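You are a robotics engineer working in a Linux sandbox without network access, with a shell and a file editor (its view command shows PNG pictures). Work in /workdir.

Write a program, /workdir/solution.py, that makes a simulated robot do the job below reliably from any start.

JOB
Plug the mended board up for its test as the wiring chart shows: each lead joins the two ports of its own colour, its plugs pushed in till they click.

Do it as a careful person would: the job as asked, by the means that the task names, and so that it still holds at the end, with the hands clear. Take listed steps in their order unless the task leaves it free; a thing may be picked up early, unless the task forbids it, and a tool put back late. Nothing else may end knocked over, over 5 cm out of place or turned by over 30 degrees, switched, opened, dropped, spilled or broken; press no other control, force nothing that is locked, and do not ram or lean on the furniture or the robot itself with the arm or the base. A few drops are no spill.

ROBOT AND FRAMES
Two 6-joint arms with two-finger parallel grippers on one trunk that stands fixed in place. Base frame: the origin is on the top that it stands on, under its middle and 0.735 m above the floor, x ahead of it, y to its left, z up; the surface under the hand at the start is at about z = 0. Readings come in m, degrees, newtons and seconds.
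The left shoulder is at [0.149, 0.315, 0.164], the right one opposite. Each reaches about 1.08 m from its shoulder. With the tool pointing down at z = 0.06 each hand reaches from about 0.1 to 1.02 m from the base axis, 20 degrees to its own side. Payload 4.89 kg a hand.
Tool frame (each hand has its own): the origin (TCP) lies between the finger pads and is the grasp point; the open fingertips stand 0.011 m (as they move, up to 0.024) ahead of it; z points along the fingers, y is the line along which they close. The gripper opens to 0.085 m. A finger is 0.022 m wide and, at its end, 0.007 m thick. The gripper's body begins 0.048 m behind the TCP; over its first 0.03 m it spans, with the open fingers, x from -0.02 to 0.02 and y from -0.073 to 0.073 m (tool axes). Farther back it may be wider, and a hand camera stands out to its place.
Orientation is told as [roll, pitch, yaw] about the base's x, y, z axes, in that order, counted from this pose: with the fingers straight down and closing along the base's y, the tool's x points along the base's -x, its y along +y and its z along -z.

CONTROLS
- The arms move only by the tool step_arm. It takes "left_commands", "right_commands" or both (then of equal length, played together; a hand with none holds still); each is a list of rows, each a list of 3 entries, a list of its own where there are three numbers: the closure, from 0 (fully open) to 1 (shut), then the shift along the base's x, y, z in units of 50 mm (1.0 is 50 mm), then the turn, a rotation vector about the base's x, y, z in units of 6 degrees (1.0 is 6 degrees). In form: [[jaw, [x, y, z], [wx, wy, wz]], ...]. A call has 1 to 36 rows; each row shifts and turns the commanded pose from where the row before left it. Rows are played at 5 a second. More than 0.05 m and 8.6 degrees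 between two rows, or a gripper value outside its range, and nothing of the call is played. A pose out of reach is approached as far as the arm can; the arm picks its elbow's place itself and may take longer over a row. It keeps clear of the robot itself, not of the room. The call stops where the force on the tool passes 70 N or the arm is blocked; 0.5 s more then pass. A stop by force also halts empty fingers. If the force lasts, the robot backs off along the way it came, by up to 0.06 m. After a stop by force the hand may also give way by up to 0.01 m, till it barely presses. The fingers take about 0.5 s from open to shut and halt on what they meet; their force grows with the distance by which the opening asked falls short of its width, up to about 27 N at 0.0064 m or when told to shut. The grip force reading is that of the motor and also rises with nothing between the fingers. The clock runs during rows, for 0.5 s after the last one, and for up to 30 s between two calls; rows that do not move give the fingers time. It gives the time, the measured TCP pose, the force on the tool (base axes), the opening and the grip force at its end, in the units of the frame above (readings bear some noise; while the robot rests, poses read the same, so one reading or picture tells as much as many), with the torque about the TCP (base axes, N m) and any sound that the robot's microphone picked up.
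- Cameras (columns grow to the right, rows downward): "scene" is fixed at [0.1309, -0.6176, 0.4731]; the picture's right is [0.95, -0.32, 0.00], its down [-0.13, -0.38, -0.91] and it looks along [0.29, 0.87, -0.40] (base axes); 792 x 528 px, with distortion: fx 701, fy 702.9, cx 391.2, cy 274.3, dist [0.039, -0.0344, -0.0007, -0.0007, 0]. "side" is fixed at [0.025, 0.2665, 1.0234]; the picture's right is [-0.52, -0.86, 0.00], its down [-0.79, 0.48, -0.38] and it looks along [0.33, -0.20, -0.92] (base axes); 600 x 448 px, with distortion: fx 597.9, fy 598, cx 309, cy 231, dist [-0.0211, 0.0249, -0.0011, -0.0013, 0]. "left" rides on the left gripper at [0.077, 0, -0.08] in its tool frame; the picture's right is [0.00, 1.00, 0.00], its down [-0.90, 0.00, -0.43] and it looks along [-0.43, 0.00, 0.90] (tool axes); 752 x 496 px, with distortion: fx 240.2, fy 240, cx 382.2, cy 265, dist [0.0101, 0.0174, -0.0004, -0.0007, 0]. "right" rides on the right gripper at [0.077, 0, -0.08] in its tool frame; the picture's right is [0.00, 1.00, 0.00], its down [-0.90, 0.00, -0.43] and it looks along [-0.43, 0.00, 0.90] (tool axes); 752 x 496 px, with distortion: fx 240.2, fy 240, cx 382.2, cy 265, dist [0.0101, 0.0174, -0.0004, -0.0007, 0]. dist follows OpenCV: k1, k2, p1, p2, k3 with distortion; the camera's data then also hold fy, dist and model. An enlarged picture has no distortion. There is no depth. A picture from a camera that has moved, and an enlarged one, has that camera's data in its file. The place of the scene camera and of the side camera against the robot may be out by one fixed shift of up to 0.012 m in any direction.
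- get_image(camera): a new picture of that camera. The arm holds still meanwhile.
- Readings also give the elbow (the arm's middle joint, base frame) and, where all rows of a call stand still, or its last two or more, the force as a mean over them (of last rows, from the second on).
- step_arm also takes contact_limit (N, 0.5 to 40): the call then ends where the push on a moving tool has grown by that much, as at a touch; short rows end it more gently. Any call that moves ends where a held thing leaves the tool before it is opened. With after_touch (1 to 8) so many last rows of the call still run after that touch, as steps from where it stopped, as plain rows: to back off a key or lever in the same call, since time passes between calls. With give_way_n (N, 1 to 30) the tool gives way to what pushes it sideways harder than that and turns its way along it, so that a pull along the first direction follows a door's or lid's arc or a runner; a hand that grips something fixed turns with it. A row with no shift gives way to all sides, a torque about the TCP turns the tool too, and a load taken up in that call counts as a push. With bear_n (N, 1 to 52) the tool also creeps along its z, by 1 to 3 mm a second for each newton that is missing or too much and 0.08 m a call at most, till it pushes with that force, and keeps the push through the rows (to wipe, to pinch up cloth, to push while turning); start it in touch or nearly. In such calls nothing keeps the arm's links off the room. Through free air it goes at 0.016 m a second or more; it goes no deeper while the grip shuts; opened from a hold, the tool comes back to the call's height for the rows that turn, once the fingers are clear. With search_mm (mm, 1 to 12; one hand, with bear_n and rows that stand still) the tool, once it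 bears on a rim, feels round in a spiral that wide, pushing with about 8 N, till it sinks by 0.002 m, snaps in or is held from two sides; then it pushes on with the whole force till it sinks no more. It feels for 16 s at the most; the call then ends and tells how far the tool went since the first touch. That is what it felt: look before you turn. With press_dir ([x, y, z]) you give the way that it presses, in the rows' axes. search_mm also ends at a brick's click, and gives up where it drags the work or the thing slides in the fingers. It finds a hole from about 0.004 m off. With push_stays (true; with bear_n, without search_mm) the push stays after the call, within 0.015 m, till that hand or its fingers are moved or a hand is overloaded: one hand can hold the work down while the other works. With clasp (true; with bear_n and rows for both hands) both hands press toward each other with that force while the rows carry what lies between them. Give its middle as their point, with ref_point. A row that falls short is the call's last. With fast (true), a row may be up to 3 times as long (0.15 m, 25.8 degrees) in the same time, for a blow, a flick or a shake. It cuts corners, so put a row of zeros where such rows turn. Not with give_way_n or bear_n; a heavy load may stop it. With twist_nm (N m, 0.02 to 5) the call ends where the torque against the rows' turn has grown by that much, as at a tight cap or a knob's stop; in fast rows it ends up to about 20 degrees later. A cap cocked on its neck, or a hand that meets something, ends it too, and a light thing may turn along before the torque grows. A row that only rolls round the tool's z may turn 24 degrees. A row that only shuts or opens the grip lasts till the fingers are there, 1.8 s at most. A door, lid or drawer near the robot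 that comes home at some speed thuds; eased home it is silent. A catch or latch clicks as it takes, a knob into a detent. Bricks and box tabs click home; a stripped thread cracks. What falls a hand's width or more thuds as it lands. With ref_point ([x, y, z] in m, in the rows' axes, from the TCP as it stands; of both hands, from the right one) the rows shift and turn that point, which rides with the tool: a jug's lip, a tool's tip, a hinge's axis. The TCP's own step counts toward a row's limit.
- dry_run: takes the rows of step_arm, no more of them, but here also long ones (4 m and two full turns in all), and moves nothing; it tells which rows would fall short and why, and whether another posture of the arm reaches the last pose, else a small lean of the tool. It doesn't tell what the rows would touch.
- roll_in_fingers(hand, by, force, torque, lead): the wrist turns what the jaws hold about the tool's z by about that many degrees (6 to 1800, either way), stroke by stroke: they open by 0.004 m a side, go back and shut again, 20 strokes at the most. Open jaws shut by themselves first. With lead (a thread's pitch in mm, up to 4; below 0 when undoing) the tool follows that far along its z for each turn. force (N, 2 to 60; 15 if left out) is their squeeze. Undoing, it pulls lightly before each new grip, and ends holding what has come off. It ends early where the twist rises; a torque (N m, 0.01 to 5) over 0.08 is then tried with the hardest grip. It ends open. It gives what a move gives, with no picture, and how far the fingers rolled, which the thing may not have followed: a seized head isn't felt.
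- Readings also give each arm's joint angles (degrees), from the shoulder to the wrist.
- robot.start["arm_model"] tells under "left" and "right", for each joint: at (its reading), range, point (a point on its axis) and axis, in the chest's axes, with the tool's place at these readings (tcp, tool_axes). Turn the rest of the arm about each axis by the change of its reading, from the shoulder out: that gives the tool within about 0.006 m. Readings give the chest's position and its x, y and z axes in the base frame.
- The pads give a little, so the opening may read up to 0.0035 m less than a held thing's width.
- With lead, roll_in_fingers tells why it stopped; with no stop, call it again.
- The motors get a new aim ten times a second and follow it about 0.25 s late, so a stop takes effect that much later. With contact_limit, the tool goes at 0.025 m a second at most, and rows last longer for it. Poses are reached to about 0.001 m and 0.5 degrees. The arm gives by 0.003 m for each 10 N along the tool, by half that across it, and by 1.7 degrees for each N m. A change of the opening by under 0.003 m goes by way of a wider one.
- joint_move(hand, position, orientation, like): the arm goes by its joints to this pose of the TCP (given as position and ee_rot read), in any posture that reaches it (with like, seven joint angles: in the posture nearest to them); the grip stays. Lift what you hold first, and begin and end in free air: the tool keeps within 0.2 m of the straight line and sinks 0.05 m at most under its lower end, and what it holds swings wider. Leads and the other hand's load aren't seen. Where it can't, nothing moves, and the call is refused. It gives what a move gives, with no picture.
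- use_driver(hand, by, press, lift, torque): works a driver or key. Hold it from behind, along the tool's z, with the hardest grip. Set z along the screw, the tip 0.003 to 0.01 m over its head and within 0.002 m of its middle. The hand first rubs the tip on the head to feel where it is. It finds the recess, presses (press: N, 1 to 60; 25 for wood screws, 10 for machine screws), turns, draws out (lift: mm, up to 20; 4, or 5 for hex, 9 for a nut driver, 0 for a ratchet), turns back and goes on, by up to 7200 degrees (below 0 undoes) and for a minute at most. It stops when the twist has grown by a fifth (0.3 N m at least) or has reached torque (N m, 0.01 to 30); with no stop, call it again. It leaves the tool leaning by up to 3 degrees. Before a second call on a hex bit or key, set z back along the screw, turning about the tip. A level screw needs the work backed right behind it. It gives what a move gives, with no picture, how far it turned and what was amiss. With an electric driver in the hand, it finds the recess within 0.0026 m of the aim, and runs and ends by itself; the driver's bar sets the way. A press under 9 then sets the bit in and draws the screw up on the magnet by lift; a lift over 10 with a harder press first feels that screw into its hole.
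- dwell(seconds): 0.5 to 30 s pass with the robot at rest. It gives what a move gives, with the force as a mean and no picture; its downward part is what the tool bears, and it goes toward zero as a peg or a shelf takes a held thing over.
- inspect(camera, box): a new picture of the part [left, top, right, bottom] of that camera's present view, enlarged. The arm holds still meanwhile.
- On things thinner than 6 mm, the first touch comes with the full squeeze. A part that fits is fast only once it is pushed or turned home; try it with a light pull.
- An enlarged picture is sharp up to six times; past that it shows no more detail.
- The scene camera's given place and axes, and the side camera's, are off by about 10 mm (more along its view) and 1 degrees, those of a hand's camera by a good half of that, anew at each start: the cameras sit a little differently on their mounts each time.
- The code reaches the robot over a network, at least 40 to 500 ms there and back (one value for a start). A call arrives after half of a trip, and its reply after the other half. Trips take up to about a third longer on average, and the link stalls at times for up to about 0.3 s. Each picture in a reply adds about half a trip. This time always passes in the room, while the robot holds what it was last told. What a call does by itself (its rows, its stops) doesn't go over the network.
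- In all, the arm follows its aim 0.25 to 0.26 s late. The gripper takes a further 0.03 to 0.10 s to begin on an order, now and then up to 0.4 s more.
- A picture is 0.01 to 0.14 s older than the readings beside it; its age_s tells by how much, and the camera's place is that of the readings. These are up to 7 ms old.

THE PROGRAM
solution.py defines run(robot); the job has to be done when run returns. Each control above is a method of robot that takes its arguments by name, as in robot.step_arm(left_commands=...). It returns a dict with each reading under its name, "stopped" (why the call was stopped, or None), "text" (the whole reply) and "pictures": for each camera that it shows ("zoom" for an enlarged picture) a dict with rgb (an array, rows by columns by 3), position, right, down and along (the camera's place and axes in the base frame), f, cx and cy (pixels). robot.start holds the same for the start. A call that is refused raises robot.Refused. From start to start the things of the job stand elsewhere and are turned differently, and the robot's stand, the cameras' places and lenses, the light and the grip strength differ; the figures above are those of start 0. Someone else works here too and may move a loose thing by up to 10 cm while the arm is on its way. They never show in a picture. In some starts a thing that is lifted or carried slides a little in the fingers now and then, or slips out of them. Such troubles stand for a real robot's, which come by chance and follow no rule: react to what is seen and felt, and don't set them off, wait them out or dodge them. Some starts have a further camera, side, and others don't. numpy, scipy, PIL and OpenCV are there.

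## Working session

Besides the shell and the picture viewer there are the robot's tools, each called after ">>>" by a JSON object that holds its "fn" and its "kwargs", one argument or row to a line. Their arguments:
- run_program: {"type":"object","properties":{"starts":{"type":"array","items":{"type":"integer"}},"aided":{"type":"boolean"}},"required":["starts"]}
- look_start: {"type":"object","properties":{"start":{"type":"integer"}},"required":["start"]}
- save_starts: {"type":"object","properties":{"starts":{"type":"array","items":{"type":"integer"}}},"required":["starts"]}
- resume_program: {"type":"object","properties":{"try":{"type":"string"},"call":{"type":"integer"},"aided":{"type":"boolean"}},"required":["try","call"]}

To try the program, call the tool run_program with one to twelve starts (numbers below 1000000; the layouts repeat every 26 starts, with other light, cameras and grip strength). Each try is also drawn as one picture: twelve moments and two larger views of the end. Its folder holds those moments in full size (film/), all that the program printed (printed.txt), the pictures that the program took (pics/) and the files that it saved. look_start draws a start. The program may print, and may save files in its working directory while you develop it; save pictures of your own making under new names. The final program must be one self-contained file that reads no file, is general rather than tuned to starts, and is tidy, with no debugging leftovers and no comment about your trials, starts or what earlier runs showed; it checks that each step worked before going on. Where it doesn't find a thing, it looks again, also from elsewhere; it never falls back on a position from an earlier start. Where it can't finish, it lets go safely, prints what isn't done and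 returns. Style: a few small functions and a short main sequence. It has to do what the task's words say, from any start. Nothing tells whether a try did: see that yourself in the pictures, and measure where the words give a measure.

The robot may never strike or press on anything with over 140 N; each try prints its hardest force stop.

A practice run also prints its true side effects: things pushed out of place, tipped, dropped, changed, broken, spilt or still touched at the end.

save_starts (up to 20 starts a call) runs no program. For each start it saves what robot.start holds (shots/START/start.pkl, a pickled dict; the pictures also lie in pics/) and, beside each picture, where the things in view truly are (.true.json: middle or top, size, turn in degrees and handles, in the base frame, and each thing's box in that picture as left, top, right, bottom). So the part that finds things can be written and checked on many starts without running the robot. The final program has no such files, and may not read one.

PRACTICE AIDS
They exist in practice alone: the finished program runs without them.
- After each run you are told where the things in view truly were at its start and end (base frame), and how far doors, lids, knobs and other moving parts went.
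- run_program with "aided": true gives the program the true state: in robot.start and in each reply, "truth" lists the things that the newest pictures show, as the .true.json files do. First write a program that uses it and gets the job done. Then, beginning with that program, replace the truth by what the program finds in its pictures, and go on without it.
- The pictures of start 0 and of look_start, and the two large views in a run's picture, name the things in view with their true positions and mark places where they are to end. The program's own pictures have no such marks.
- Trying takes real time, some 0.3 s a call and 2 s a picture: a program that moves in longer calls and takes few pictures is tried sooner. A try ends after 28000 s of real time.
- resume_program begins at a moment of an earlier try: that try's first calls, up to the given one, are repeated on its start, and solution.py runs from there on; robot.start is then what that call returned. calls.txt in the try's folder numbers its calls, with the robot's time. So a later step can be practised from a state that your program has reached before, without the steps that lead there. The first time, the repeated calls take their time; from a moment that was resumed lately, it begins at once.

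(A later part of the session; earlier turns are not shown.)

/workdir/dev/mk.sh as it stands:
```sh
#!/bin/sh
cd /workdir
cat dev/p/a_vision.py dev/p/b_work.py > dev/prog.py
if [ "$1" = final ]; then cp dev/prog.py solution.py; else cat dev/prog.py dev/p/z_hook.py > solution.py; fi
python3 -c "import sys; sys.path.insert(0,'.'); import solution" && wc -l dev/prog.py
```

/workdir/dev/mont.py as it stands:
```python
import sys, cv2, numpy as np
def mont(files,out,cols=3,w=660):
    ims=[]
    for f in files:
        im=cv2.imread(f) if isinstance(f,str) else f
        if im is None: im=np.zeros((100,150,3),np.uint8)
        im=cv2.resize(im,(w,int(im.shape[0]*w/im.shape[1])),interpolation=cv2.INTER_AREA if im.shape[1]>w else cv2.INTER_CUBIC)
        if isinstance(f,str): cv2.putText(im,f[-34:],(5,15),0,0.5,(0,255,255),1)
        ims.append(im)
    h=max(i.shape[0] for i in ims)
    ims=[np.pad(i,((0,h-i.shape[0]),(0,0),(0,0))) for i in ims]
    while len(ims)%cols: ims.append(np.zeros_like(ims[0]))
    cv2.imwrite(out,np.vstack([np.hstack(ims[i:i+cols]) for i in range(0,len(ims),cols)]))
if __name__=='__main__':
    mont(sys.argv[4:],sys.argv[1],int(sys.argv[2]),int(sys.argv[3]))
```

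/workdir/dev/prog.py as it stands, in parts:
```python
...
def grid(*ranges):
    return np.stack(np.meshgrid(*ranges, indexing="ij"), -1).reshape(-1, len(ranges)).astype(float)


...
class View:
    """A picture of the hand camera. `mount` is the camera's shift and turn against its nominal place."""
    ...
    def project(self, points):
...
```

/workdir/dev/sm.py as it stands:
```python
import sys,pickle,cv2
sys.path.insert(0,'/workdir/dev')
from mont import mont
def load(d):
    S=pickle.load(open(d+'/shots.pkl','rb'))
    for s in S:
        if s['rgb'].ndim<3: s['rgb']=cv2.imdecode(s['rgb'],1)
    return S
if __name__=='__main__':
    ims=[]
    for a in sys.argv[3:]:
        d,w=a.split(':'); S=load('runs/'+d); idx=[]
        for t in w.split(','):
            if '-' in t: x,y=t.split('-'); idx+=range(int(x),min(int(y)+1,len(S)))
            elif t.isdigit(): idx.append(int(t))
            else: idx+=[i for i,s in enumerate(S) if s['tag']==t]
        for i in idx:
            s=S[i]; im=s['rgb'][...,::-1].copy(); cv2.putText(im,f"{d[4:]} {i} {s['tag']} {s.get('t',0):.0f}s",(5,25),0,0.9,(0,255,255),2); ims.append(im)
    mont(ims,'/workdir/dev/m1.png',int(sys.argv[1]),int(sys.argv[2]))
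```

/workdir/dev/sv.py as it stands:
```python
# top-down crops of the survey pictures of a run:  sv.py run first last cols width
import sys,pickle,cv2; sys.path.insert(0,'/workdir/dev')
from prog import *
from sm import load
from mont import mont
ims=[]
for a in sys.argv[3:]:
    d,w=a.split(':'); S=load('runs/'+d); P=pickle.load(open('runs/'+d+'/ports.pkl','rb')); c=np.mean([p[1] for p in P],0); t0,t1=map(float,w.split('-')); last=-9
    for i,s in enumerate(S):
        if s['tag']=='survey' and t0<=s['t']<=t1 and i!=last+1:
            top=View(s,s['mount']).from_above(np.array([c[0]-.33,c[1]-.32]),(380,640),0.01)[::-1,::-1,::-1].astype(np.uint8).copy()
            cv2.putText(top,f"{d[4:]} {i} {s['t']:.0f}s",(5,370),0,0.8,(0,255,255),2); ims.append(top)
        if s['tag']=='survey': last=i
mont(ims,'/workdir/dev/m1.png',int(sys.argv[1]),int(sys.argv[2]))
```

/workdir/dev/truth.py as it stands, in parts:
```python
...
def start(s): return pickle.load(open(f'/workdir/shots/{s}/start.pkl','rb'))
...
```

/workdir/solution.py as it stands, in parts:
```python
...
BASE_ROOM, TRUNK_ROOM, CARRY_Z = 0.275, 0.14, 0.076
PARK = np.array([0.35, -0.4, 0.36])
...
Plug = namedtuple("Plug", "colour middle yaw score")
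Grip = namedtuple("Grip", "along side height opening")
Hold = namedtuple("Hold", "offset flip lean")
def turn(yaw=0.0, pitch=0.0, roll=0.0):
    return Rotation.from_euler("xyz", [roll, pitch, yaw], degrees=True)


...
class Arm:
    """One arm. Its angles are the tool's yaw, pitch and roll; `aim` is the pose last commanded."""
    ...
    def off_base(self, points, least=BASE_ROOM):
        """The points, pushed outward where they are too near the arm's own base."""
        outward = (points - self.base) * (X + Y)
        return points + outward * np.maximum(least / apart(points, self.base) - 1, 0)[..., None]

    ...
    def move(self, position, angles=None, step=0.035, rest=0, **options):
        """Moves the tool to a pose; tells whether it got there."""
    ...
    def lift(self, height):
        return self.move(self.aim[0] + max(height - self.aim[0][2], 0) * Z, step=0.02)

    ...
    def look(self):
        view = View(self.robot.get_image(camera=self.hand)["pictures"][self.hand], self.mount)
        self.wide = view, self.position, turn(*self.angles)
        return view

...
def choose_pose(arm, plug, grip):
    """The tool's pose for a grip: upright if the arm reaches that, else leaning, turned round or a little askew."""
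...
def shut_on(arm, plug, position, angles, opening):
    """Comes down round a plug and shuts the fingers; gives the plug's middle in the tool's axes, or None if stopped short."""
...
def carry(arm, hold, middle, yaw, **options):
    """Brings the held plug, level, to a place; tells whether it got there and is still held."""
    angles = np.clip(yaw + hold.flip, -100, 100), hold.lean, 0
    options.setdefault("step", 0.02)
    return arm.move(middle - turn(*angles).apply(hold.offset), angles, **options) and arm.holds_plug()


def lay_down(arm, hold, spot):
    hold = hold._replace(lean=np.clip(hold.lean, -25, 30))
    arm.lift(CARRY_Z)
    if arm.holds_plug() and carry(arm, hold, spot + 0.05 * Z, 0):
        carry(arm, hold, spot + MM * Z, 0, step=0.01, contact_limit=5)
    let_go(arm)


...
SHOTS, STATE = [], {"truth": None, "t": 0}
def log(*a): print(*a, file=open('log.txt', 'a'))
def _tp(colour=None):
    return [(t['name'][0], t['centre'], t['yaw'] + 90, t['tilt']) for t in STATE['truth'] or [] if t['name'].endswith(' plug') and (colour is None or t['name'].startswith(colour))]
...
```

View /workdir/dev/m1.png

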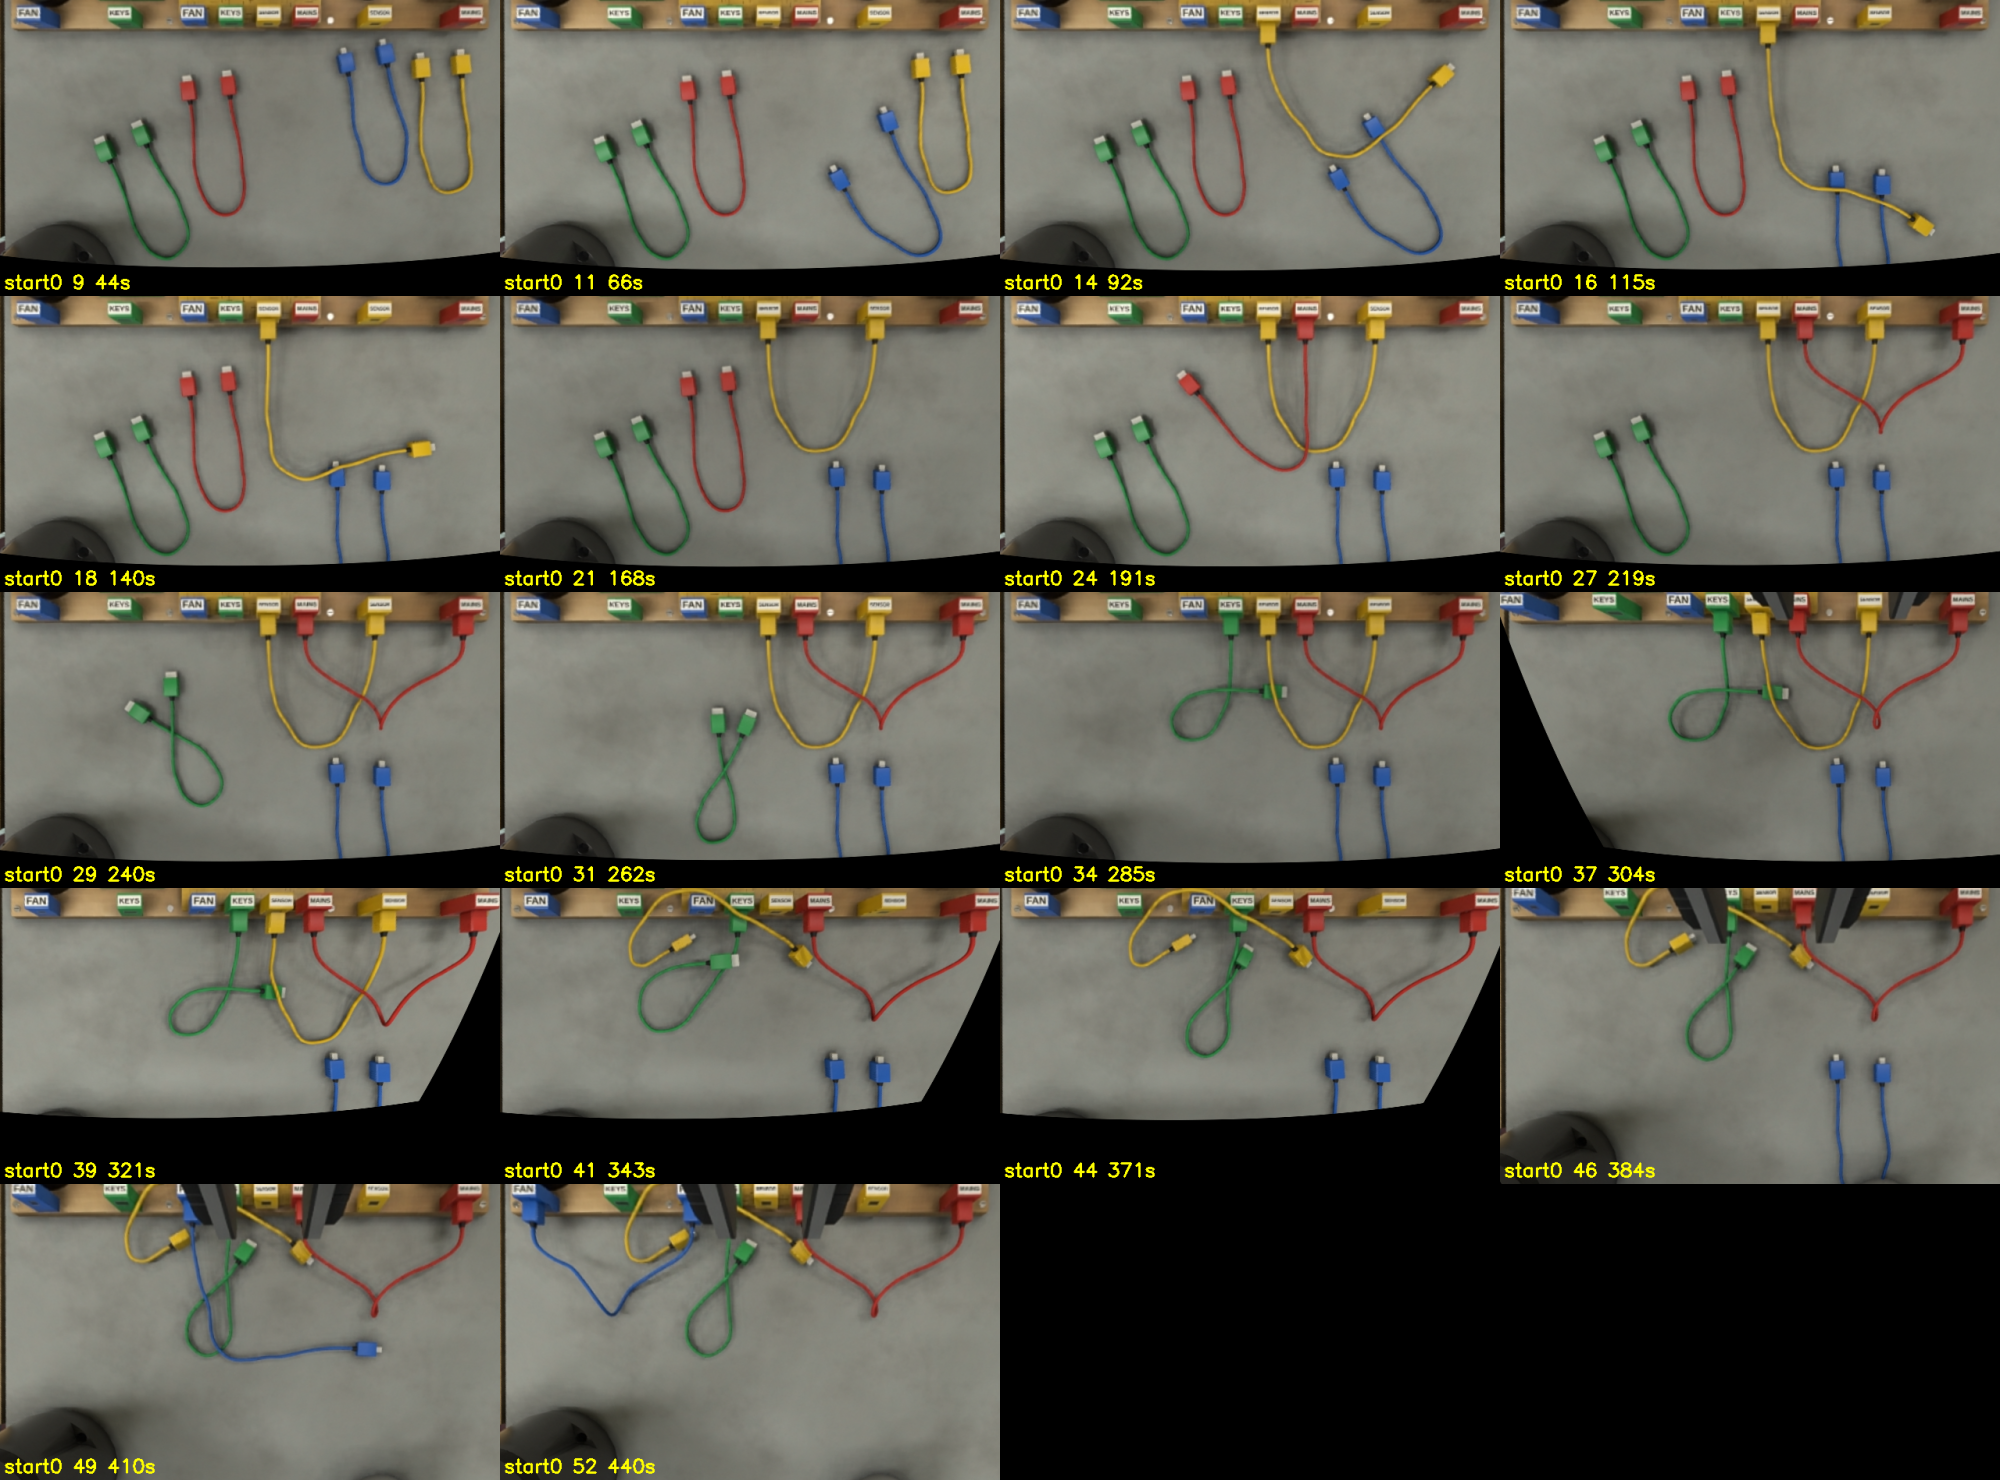

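```bash
cd /workdir && python3 dev/sv.py 5 400 015_start4:0-260 015_start14:0-350 
```

```text
(no output)
```

View /workdir/dev/m1.png

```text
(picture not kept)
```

```bash
cd /workdir && python3 dev/sv.py 5 400 015_start16:100-300 015_start19:0-340 015_start25:100-400 && cp dev/m1.png dev/m2.png
```

```text
(no output)
```

View /workdir/dev/m2.png

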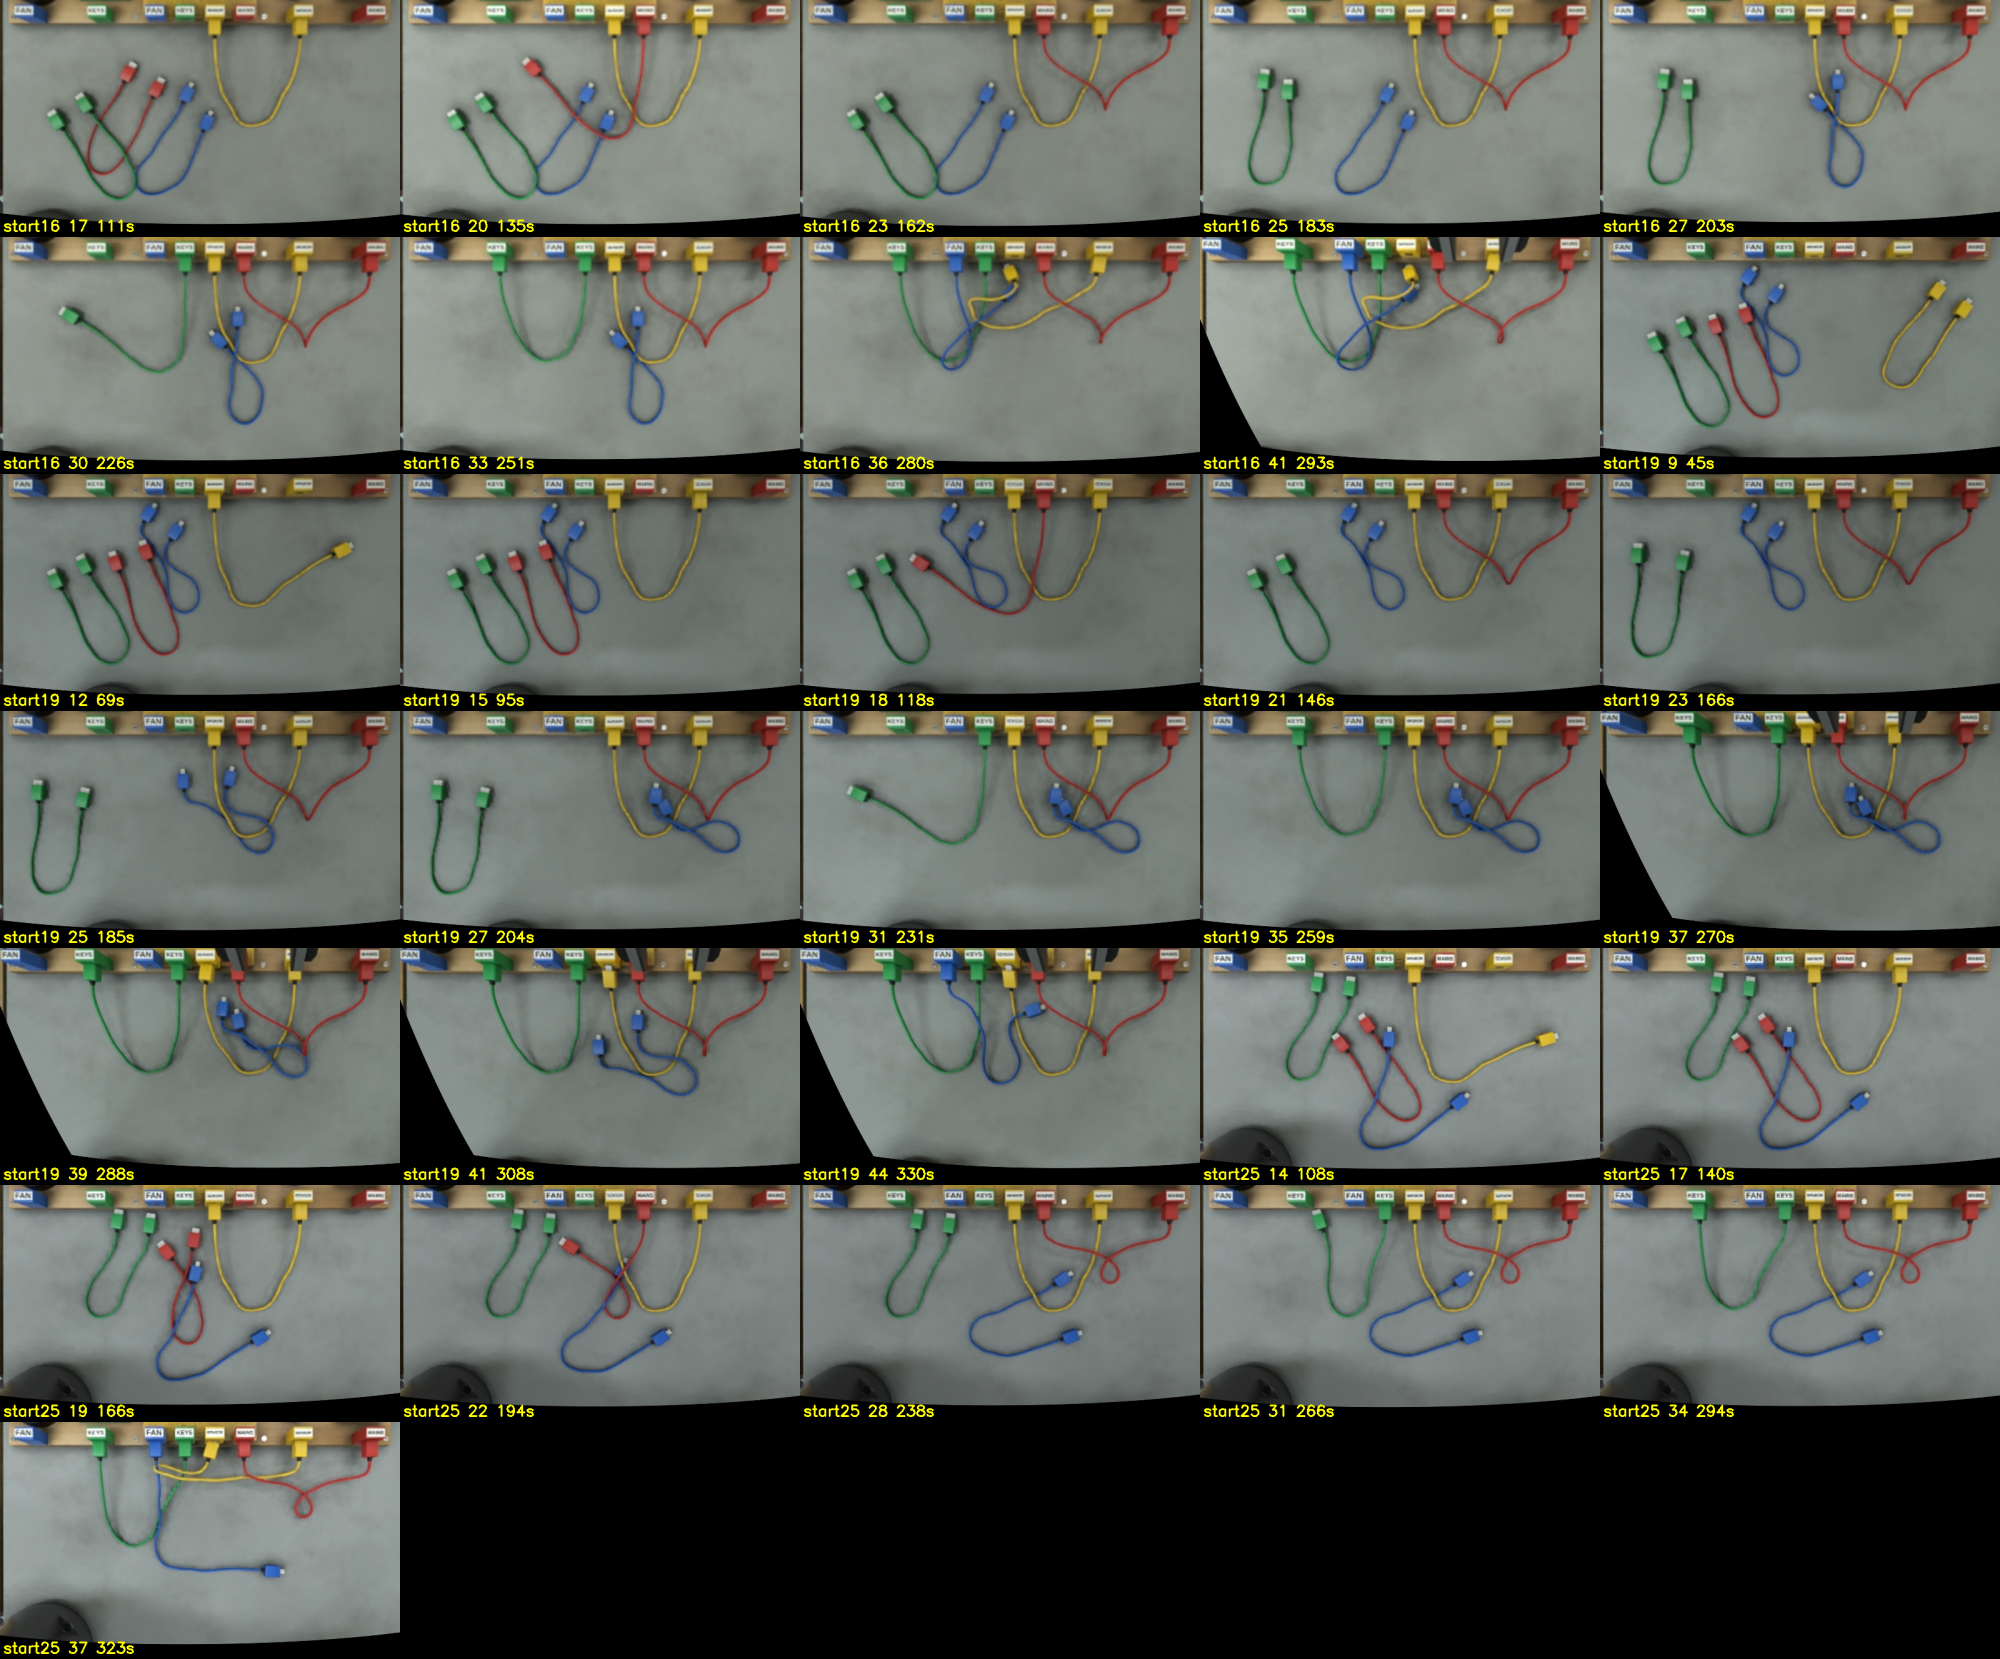

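```bash
cd /workdir && python3 -c "import mujoco" 2>&1 | tail -1; python3 - <<'E'
import sys,pickle,cv2; sys.path.insert(0,'/workdir/dev')
from prog import *
from sm import load
from mont import mont
ims=[]
for n,(x,y) in {4:(.29,.35),14:(.22,0.0),16:(.27,.32),19:(.33,.35),20:(.21,.27),-20:(.2,.04),24:(.26,.21),25:(.26,.21)}.items():
    S=load(f'runs/015_start{abs(n)}'); s=[s for s in S if s['tag']=='survey'][0]; v=View(s,s['mount'])
    pts=grid(x+.125-np.arange(500)*.0005,y+.125-np.arange(500)*.0005,[.004])
    im=cv2.remap(s['rgb'],v.project(pts).reshape(500,500,2).astype(np.float32),None,cv2.INTER_CUBIC)[...,::-1].copy()
    cv2.putText(im,str(n),(5,30),0,1,(0,255,255),2); ims.append(im)
mont(ims,'dev/m1.png',4,500)
E
```

```text
(no output)
```

View /workdir/dev/m1.png

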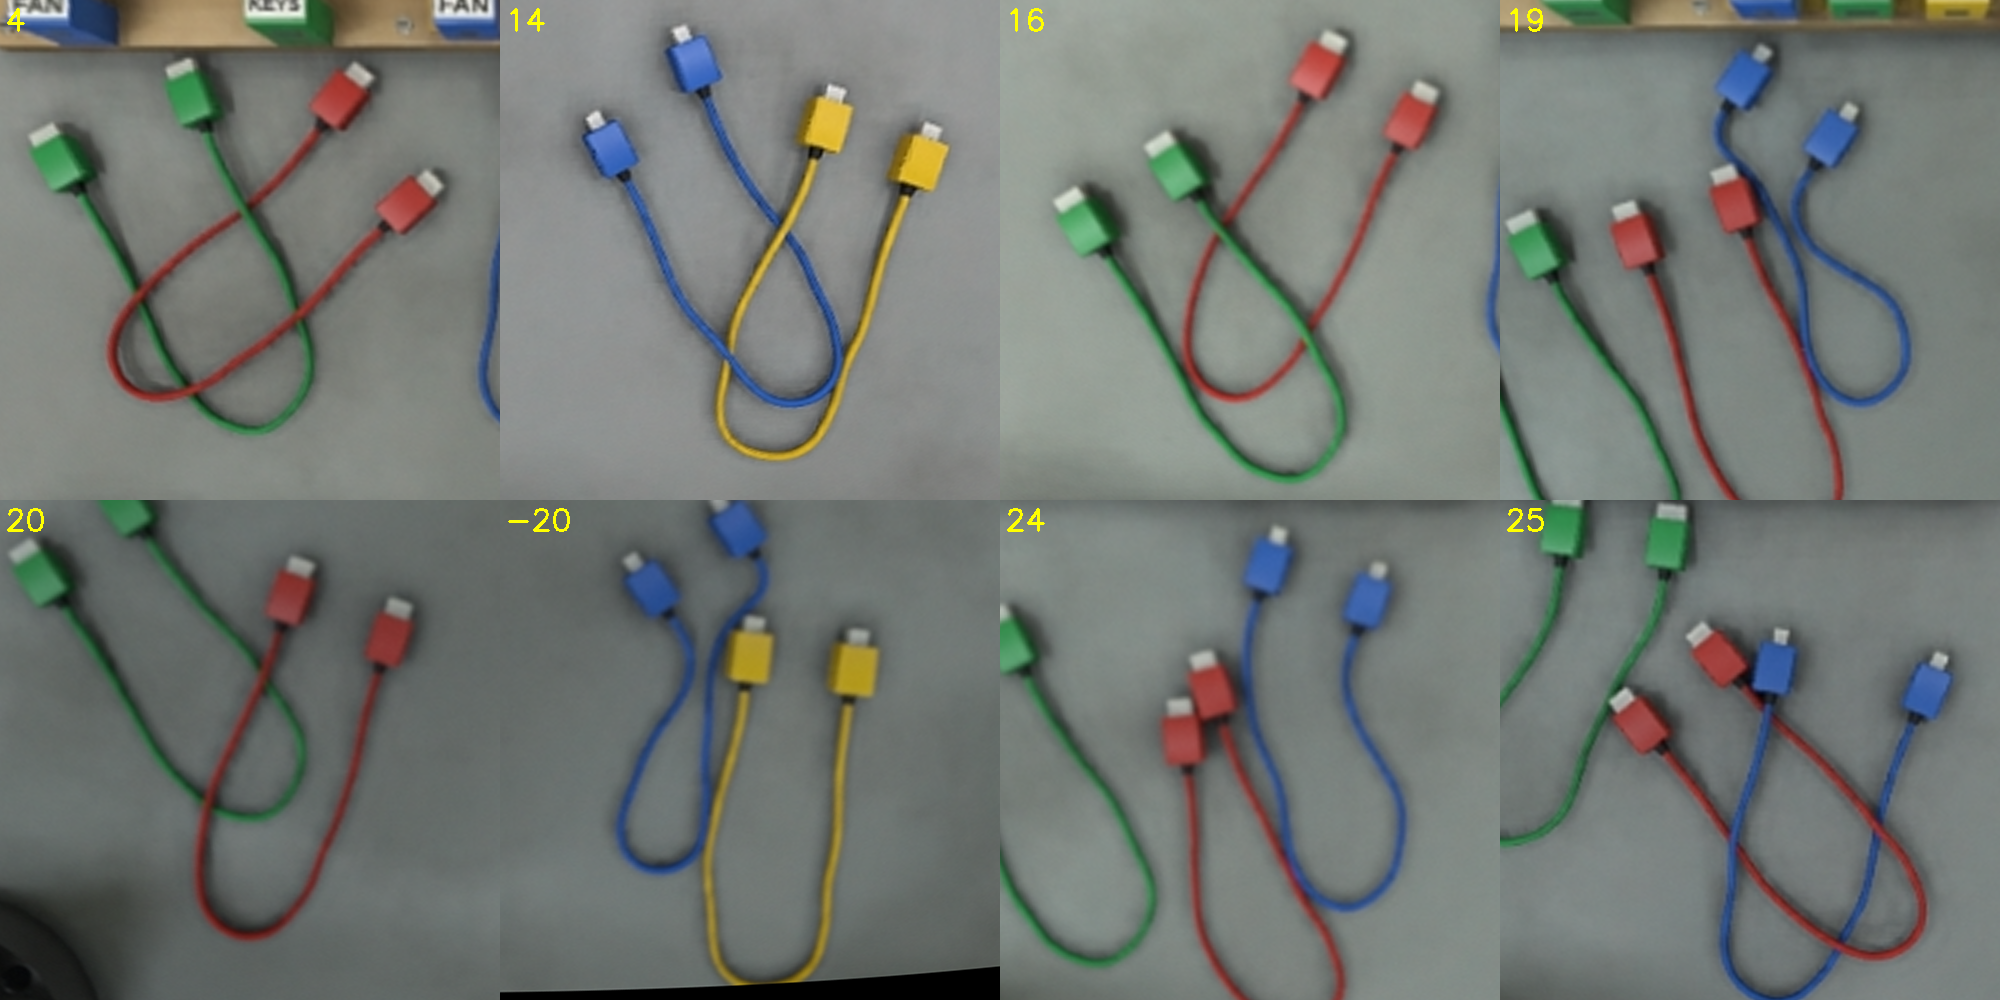

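```bash
cd /workdir && cat > dev/p/x1.py <<'E'

def _run(robot):
    arm, other = Arm(robot, "left"), Arm(robot, "right")
    other.move(other.position * (X + Y) + PARK[2] * Z); other.move(PARK)
    def top():
        arm.move((0.35, 0.17, 0.27), (0, 10, 0), rest=2); return survey_(arm)
    def scene(tag):
        p = dict(robot.get_image(camera='scene')['pictures']['scene']); p['rgb'] = cv2.imencode('.png', p['rgb'])[1]; p.update(tag=tag, t=STATE['t']); SHOTS.append(p)
    top()
    k = int(robot.start['pictures']['left']['rgb'].astype(int).sum()) % 2
    four = max(t[1][1] for t in _tp('red')) > 0.29
    seq = [('red', 0), ('green', 0)] if four else [('blue', 1), ('yellow', 0)]
    if k: seq = seq[::-1]
    for n, (col, i) in enumerate(seq):
        t = sorted(_tp(col), key=lambda t: t[1][1])[i]; log('PICK', t, _tp(col))
        yaw = (t[2] + 90) % 180 - 90
        plug = Plug(col, np.r_[t[1][:2], 0.006], yaw, 1)
        pos, ang, flip = choose_pose(arm, plug, Grip(-5, 0, 0, 32))
        arm.move(pos + 0.1 * Z, ang)
        off = shut_on(arm, plug, pos, ang, 0.032); hold = Hold(off, 0, ang[1])
        arm.lift(CARRY_Z)
        p = arm.off_base(plug.middle - turn(yaw).apply(0.03 * X))
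        for z in (0.15, 0.25, 0.35):
            carry(arm, hold, p * (X + Y) + z * Z, yaw, rest=2); scene(f'up{z}')
        y = 0.12 - 0.2 * n if four else 0.1 - 0.2 * n
        carry(arm, hold, np.array([0.2, y, 0.35]), 0, rest=4); scene('over')
        carry(arm, hold, np.array([0.2, y, 0.2]), 0); carry(arm, hold, np.array([0.3, y, 0.06]), 0); scene('down')
        lay_down(arm, hold, np.array([0.3, y, 0.006])); top(); log('END', _tp())
def survey_(arm): return arm.look()
E
dev/mk.sh && cat dev/p/x1.py >> solution.py && python3 -c "import solution"
```

```text
645 dev/prog.py
```

>>> {"fn": "run_program", "kwargs": {
  "starts": [4,30,14,40],
  "aided": true
}}

```text
start 4: the program ran to its end; ended at 81 s after 54 calls; force stops 0; side effects: none; picture: runs/016_start4/film.png
truly, at the start (base frame, m): blue lead middle [0.268, 0.199, 0.003]; blue plug middle [0.369, 0.209, 0.006], turned -99.0 degrees; blue plug middle [0.36, 0.157, 0.006], turned -99.0 degrees; green lead middle [0.262, 0.368, 0.003]; green plug middle [0.334, 0.443, 0.006], turned -60.0 degrees; green plug middle [0.366, 0.378, 0.007], turned -68.0 degrees; yellow lead middle [0.263, -0.04, 0.003]; yellow plug middle [0.352, 0.008, 0.006], turned -77.0 degrees; yellow plug middle [0.364, -0.043, 0.006], turned -77.0 degrees; red lead middle [0.272, 0.359, 0.006]; red plug middle [0.365, 0.304, 0.006], turned -128.0 degrees; red plug middle [0.313, 0.271, 0.006], turned -137.0 degrees; wiring chart middle [0.6, 0.166, 0.133], turned -90.0 degrees; new copper stator middle [0.41, 0.715, 0.019], turned -90.0 degrees; red scrap tray middle [0.32, 0.595, 0.014], turned -90.0 degrees; blower motor leaflet middle [0.584, 0.88, 0.133], turned -90.0 degrees
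truly, at the end (base frame, m): blue lead middle [0.268, 0.199, 0.003]; blue plug middle [0.369, 0.209, 0.006], turned -99.0 degrees; blue plug middle [0.36, 0.157, 0.006], turned -99.0 degrees; green lead middle [0.193, 0.074, 0.008]; green plug middle [0.283, 0.045, 0.006], turned 80.0 degrees; green plug middle [0.236, -0.004, 0.011], turned 19.0 degrees; yellow lead middle [0.263, -0.039, 0.003]; yellow plug middle [0.353, 0.008, 0.006], turned -77.0 degrees; yellow plug middle [0.364, -0.043, 0.006], turned -79.0 degrees; red lead middle [0.192, -0.143, 0.003]; red plug middle [0.134, -0.036, 0.006], turned 10.0 degrees; red plug middle [0.302, -0.079, 0.007], turned -49.0 degrees; wiring chart middle [0.6, 0.166, 0.133], turned -90.0 degrees; white block capacitor middle [0.325, -0.32, 0.018], turned -90.0 degrees; power board leaflet middle [0.549, -0.49, 0.133], turned -90.0 degrees; finned heat sink middle [0.215, -0.305, 0.02], turned -90.0 degrees

start 30: the program ran to its end; ended at 75 s after 54 calls; force stops 0; side effects: none; picture: runs/016_start30/film.png
truly, at the start (base frame, m): blue lead middle [0.268, 0.199, 0.003]; blue plug middle [0.369, 0.209, 0.006], turned -99.0 degrees; blue plug middle [0.36, 0.157, 0.006], turned -99.0 degrees; green lead middle [0.262, 0.368, 0.003]; green plug middle [0.334, 0.443, 0.006], turned -60.0 degrees; green plug middle [0.366, 0.378, 0.007], turned -68.0 degrees; yellow lead middle [0.263, -0.04, 0.003]; yellow plug middle [0.352, 0.008, 0.006], turned -77.0 degrees; yellow plug middle [0.364, -0.043, 0.006], turned -77.0 degrees; red lead middle [0.272, 0.359, 0.006]; red plug middle [0.365, 0.305, 0.006], turned -128.0 degrees; red plug middle [0.313, 0.271, 0.006], turned -137.0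 degrees; new copper stator middle [0.41, 0.715, 0.019], turned -90.0 degrees; red scrap tray middle [0.32, 0.595, 0.014], turned -90.0 degrees; wiring chart middle [0.6, 0.166, 0.133], turned -90.0 degrees; burnt stator middle [0.235, 0.715, 0.019], turned -90.0 degrees
truly, at the end (base frame, m): blue lead middle [0.268, 0.199, 0.003]; blue plug middle [0.369, 0.209, 0.006], turned -99.0 degrees; blue plug middle [0.36, 0.157, 0.006], turned -99.0 degrees; green lead middle [0.209, 0.153, 0.006]; green plug middle [0.129, 0.094, 0.006], turned 118.0 degrees; green plug middle [0.299, 0.12, 0.008], turned -97.0 degrees; yellow lead middle [0.263, -0.038, 0.003]; yellow plug middle [0.352, 0.008, 0.006], turned -77.0 degrees; yellow plug middle [0.365, -0.043, 0.006], turned -81.0 degrees; red lead middle [0.189, -0.137, 0.003]; red plug middle [0.14, -0.027, 0.006], turned 4.0 degrees; red plug middle [0.301, -0.078, 0.007], turned -49.0 degrees; wiring chart middle [0.6, 0.166, 0.133], turned -90.0 degrees; white block capacitor middle [0.325, -0.32, 0.018], turned -90.0 degrees; power board leaflet middle [0.549, -0.49, 0.133], turned -90.0 degrees; finned heat sink middle [0.215, -0.305, 0.02], turned -90.0 degrees

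start 14: the program ran to its end; ended at 47 s after 35 calls; force stops 0; side effects: none; picture: runs/016_start14/film.png
truly, at the start (base frame, m): blue lead middle [0.207, 0.002, 0.004]; blue plug middle [0.271, 0.071, 0.006], turned -62.0 degrees; blue plug middle [0.313, 0.03, 0.006], turned -68.0 degrees; green lead middle [0.25, 0.407, 0.003]; green plug middle [0.342, 0.448, 0.006], turned -81.0 degrees; green plug middle [0.35, 0.397, 0.006], turned -81.0 degrees; yellow lead middle [0.181, -0.026, 0.003]; yellow plug middle [0.283, -0.036, 0.007], turned -108.0 degrees; yellow plug middle [0.264, -0.083, 0.006], turned -110.0 degrees; red lead middle [0.193, 0.267, 0.003]; red plug middle [0.294, 0.277, 0.006], turned -99.0 degrees; red plug middle [0.285, 0.226, 0.006], turned -99.0 degrees; new copper stator middle [0.41, 0.715, 0.019], turned -90.0 degrees; red scrap tray middle [0.32, 0.595, 0.014], turned -90.0 degrees; wiring chart middle [0.593, 0.17, 0.133], turned -90.0 degrees; burnt stator middle [0.235, 0.715, 0.019], turned -90.0 degrees
truly, at the end (base frame, m): blue lead middle [0.241, -0.036, 0.022]; blue plug middle [0.281, 0.053, 0.01], turned -116.0 degrees; blue plug middle [0.317, 0.026, 0.009], turned -65.0 degrees; green lead middle [0.25, 0.407, 0.003]; green plug middle [0.342, 0.448, 0.006], turned -81.0 degrees; green plug middle [0.35, 0.397, 0.006], turned -81.0 degrees; yellow lead middle [0.217, 0.142, 0.004]; yellow plug middle [0.148, 0.077, 0.006], turned 120.0 degrees; yellow plug middle [0.3, 0.1, 0.008], turned -103.0 degrees; red lead middle [0.193, 0.267, 0.003]; red plug middle [0.294, 0.277, 0.006], turned -99.0 degrees; red plug middle [0.285, 0.226, 0.006], turned -99.0 degrees; round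 buzzer middle [0.27, -0.25, 0.011], turned -90.0 degrees; blue relay middle [0.325, -0.25, 0.014], turned -90.0 degrees; wiring chart middle [0.593, 0.17, 0.133], turned -90.0 degrees; blue parts carrier middle [0.27, -0.285, 0.005], turned -90.0 degrees
y", line 701, in run
    try: _run(_Robot(robot))
         ~~~~^^^^^^^^^^^^^^^
  File "solution.py", line 729, in _run
    carry(arm, hold, p * (X + Y) + z * Z, yaw, rest=2); scene(f'up{z}')
    ~~~~~^^^^^^^^^^^^^^^^^^^^^^^^^^^^^^^^^^^^^^^^^^^^^
  File "solution.py", line 561, in carry
    return arm.move(middle - turn(*angles).apply(hold.offset), angles, **options) and arm.holds_plug()
                             ~~~~~~~~~~~~~~~~~~~^^^^^^^^^^^^^
  File "scipy/spatial/transform/_rotation.pyx", line 2579, in scipy.spatial.transform._rotation.Rotation.apply
IndexError: tuple index out of range

start 40: the program ran to its end; ended at 83 s after 54 calls; force stops 0; side effects: none; picture: runs/016_start40/film.png
truly, at the start (base frame, m): blue lead middle [0.207, 0.002, 0.004]; blue plug middle [0.271, 0.071, 0.006], turned -62.0 degrees; blue plug middle [0.313, 0.03, 0.006], turned -68.0 degrees; green lead middle [0.25, 0.407, 0.003]; green plug middle [0.342, 0.448, 0.006], turned -81.0 degrees; green plug middle [0.35, 0.397, 0.006], turned -81.0 degrees; yellow lead middle [0.181, -0.026, 0.003]; yellow plug middle [0.283, -0.036, 0.007], turned -108.0 degrees; yellow plug middle [0.264, -0.083, 0.006], turned -110.0 degrees; red lead middle [0.193, 0.267, 0.003]; red plug middle [0.294, 0.277, 0.006], turned -99.0 degrees; red plug middle [0.285, 0.226, 0.006], turned -99.0 degrees; wiring chart middle [0.593, 0.17, 0.133], turned -90.0 degrees; burnt stator middle [0.235, 0.715, 0.019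], turned -90.0 degrees; new copper stator middle [0.41, 0.715, 0.019], turned -90.0 degrees; red scrap tray middle [0.32, 0.595, 0.014], turned -90.0 degrees
truly, at the end (base frame, m): blue lead middle [0.186, 0.16, 0.003]; blue plug middle [0.297, 0.097, 0.007], turned -133.0 degrees; blue plug middle [0.138, 0.052, 0.006], turned 180.0 degrees; green lead middle [0.25, 0.407, 0.003]; green plug middle [0.342, 0.448, 0.006], turned -81.0 degrees; green plug middle [0.35, 0.397, 0.006], turned -81.0 degrees; yellow lead middle [0.188, -0.158, 0.003]; yellow plug middle [0.131, -0.052, 0.006], turned 7.0 degrees; yellow plug middle [0.302, -0.097, 0.007], turned -52.0 degrees; red lead middle [0.193, 0.267, 0.003]; red plug middle [0.294, 0.277, 0.006], turned -99.0 degrees; red plug middle [0.285, 0.226, 0.006], turned -99.0 degrees; wiring chart middle [0.593, 0.17, 0.133], turned -90.0 degrees; white block capacitor middle [0.325, -0.32, 0.018], turned -90.0 degrees; power board leaflet middle [0.549, -0.49, 0.133], turned -90.0 degrees; finned heat sink middle [0.215, -0.305, 0.02], turned -90.0 degrees
```

```bash
cd /workdir && python3 dev/sm.py 5 400 016_start4:2,3,4,5,6 016_start30:2,3,4,5,6 016_start14:2,3,4,5,6 016_start40:2,3,4,5,6; grep PICK runs/016*/log.txt | cut -c1-90
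```

```text
runs/016_start14/log.txt:PICK ('y', [0.264, -0.083, 0.006], -20.0, 90) [('y', [0.283, -0.0
runs/016_start14/log.txt:PICK ('b', [0.281, 0.052, 0.011], -25.0, 82) [('b', [0.281, 0.052
runs/016_start30/log.txt:PICK ('g', [0.366, 0.378, 0.007], 22.0, 87) [('g', [0.334, 0.443,
runs/016_start30/log.txt:PICK ('r', [0.319, 0.266, 0.006], -51.0, 90) [('r', [0.37, 0.305,
runs/016_start4/log.txt:PICK ('g', [0.366, 0.378, 0.007], 22.0, 87) [('g', [0.334, 0.443, 
runs/016_start4/log.txt:PICK ('r', [0.32, 0.265, 0.006], -54.0, 90) [('r', [0.371, 0.303, 
runs/016_start40/log.txt:PICK ('b', [0.271, 0.071, 0.006], 28.0, 90) [('b', [0.271, 0.071,
runs/016_start40/log.txt:PICK ('y', [0.266, -0.08, 0.006], -37.0, 90) [('y', [0.288, -0.00
```

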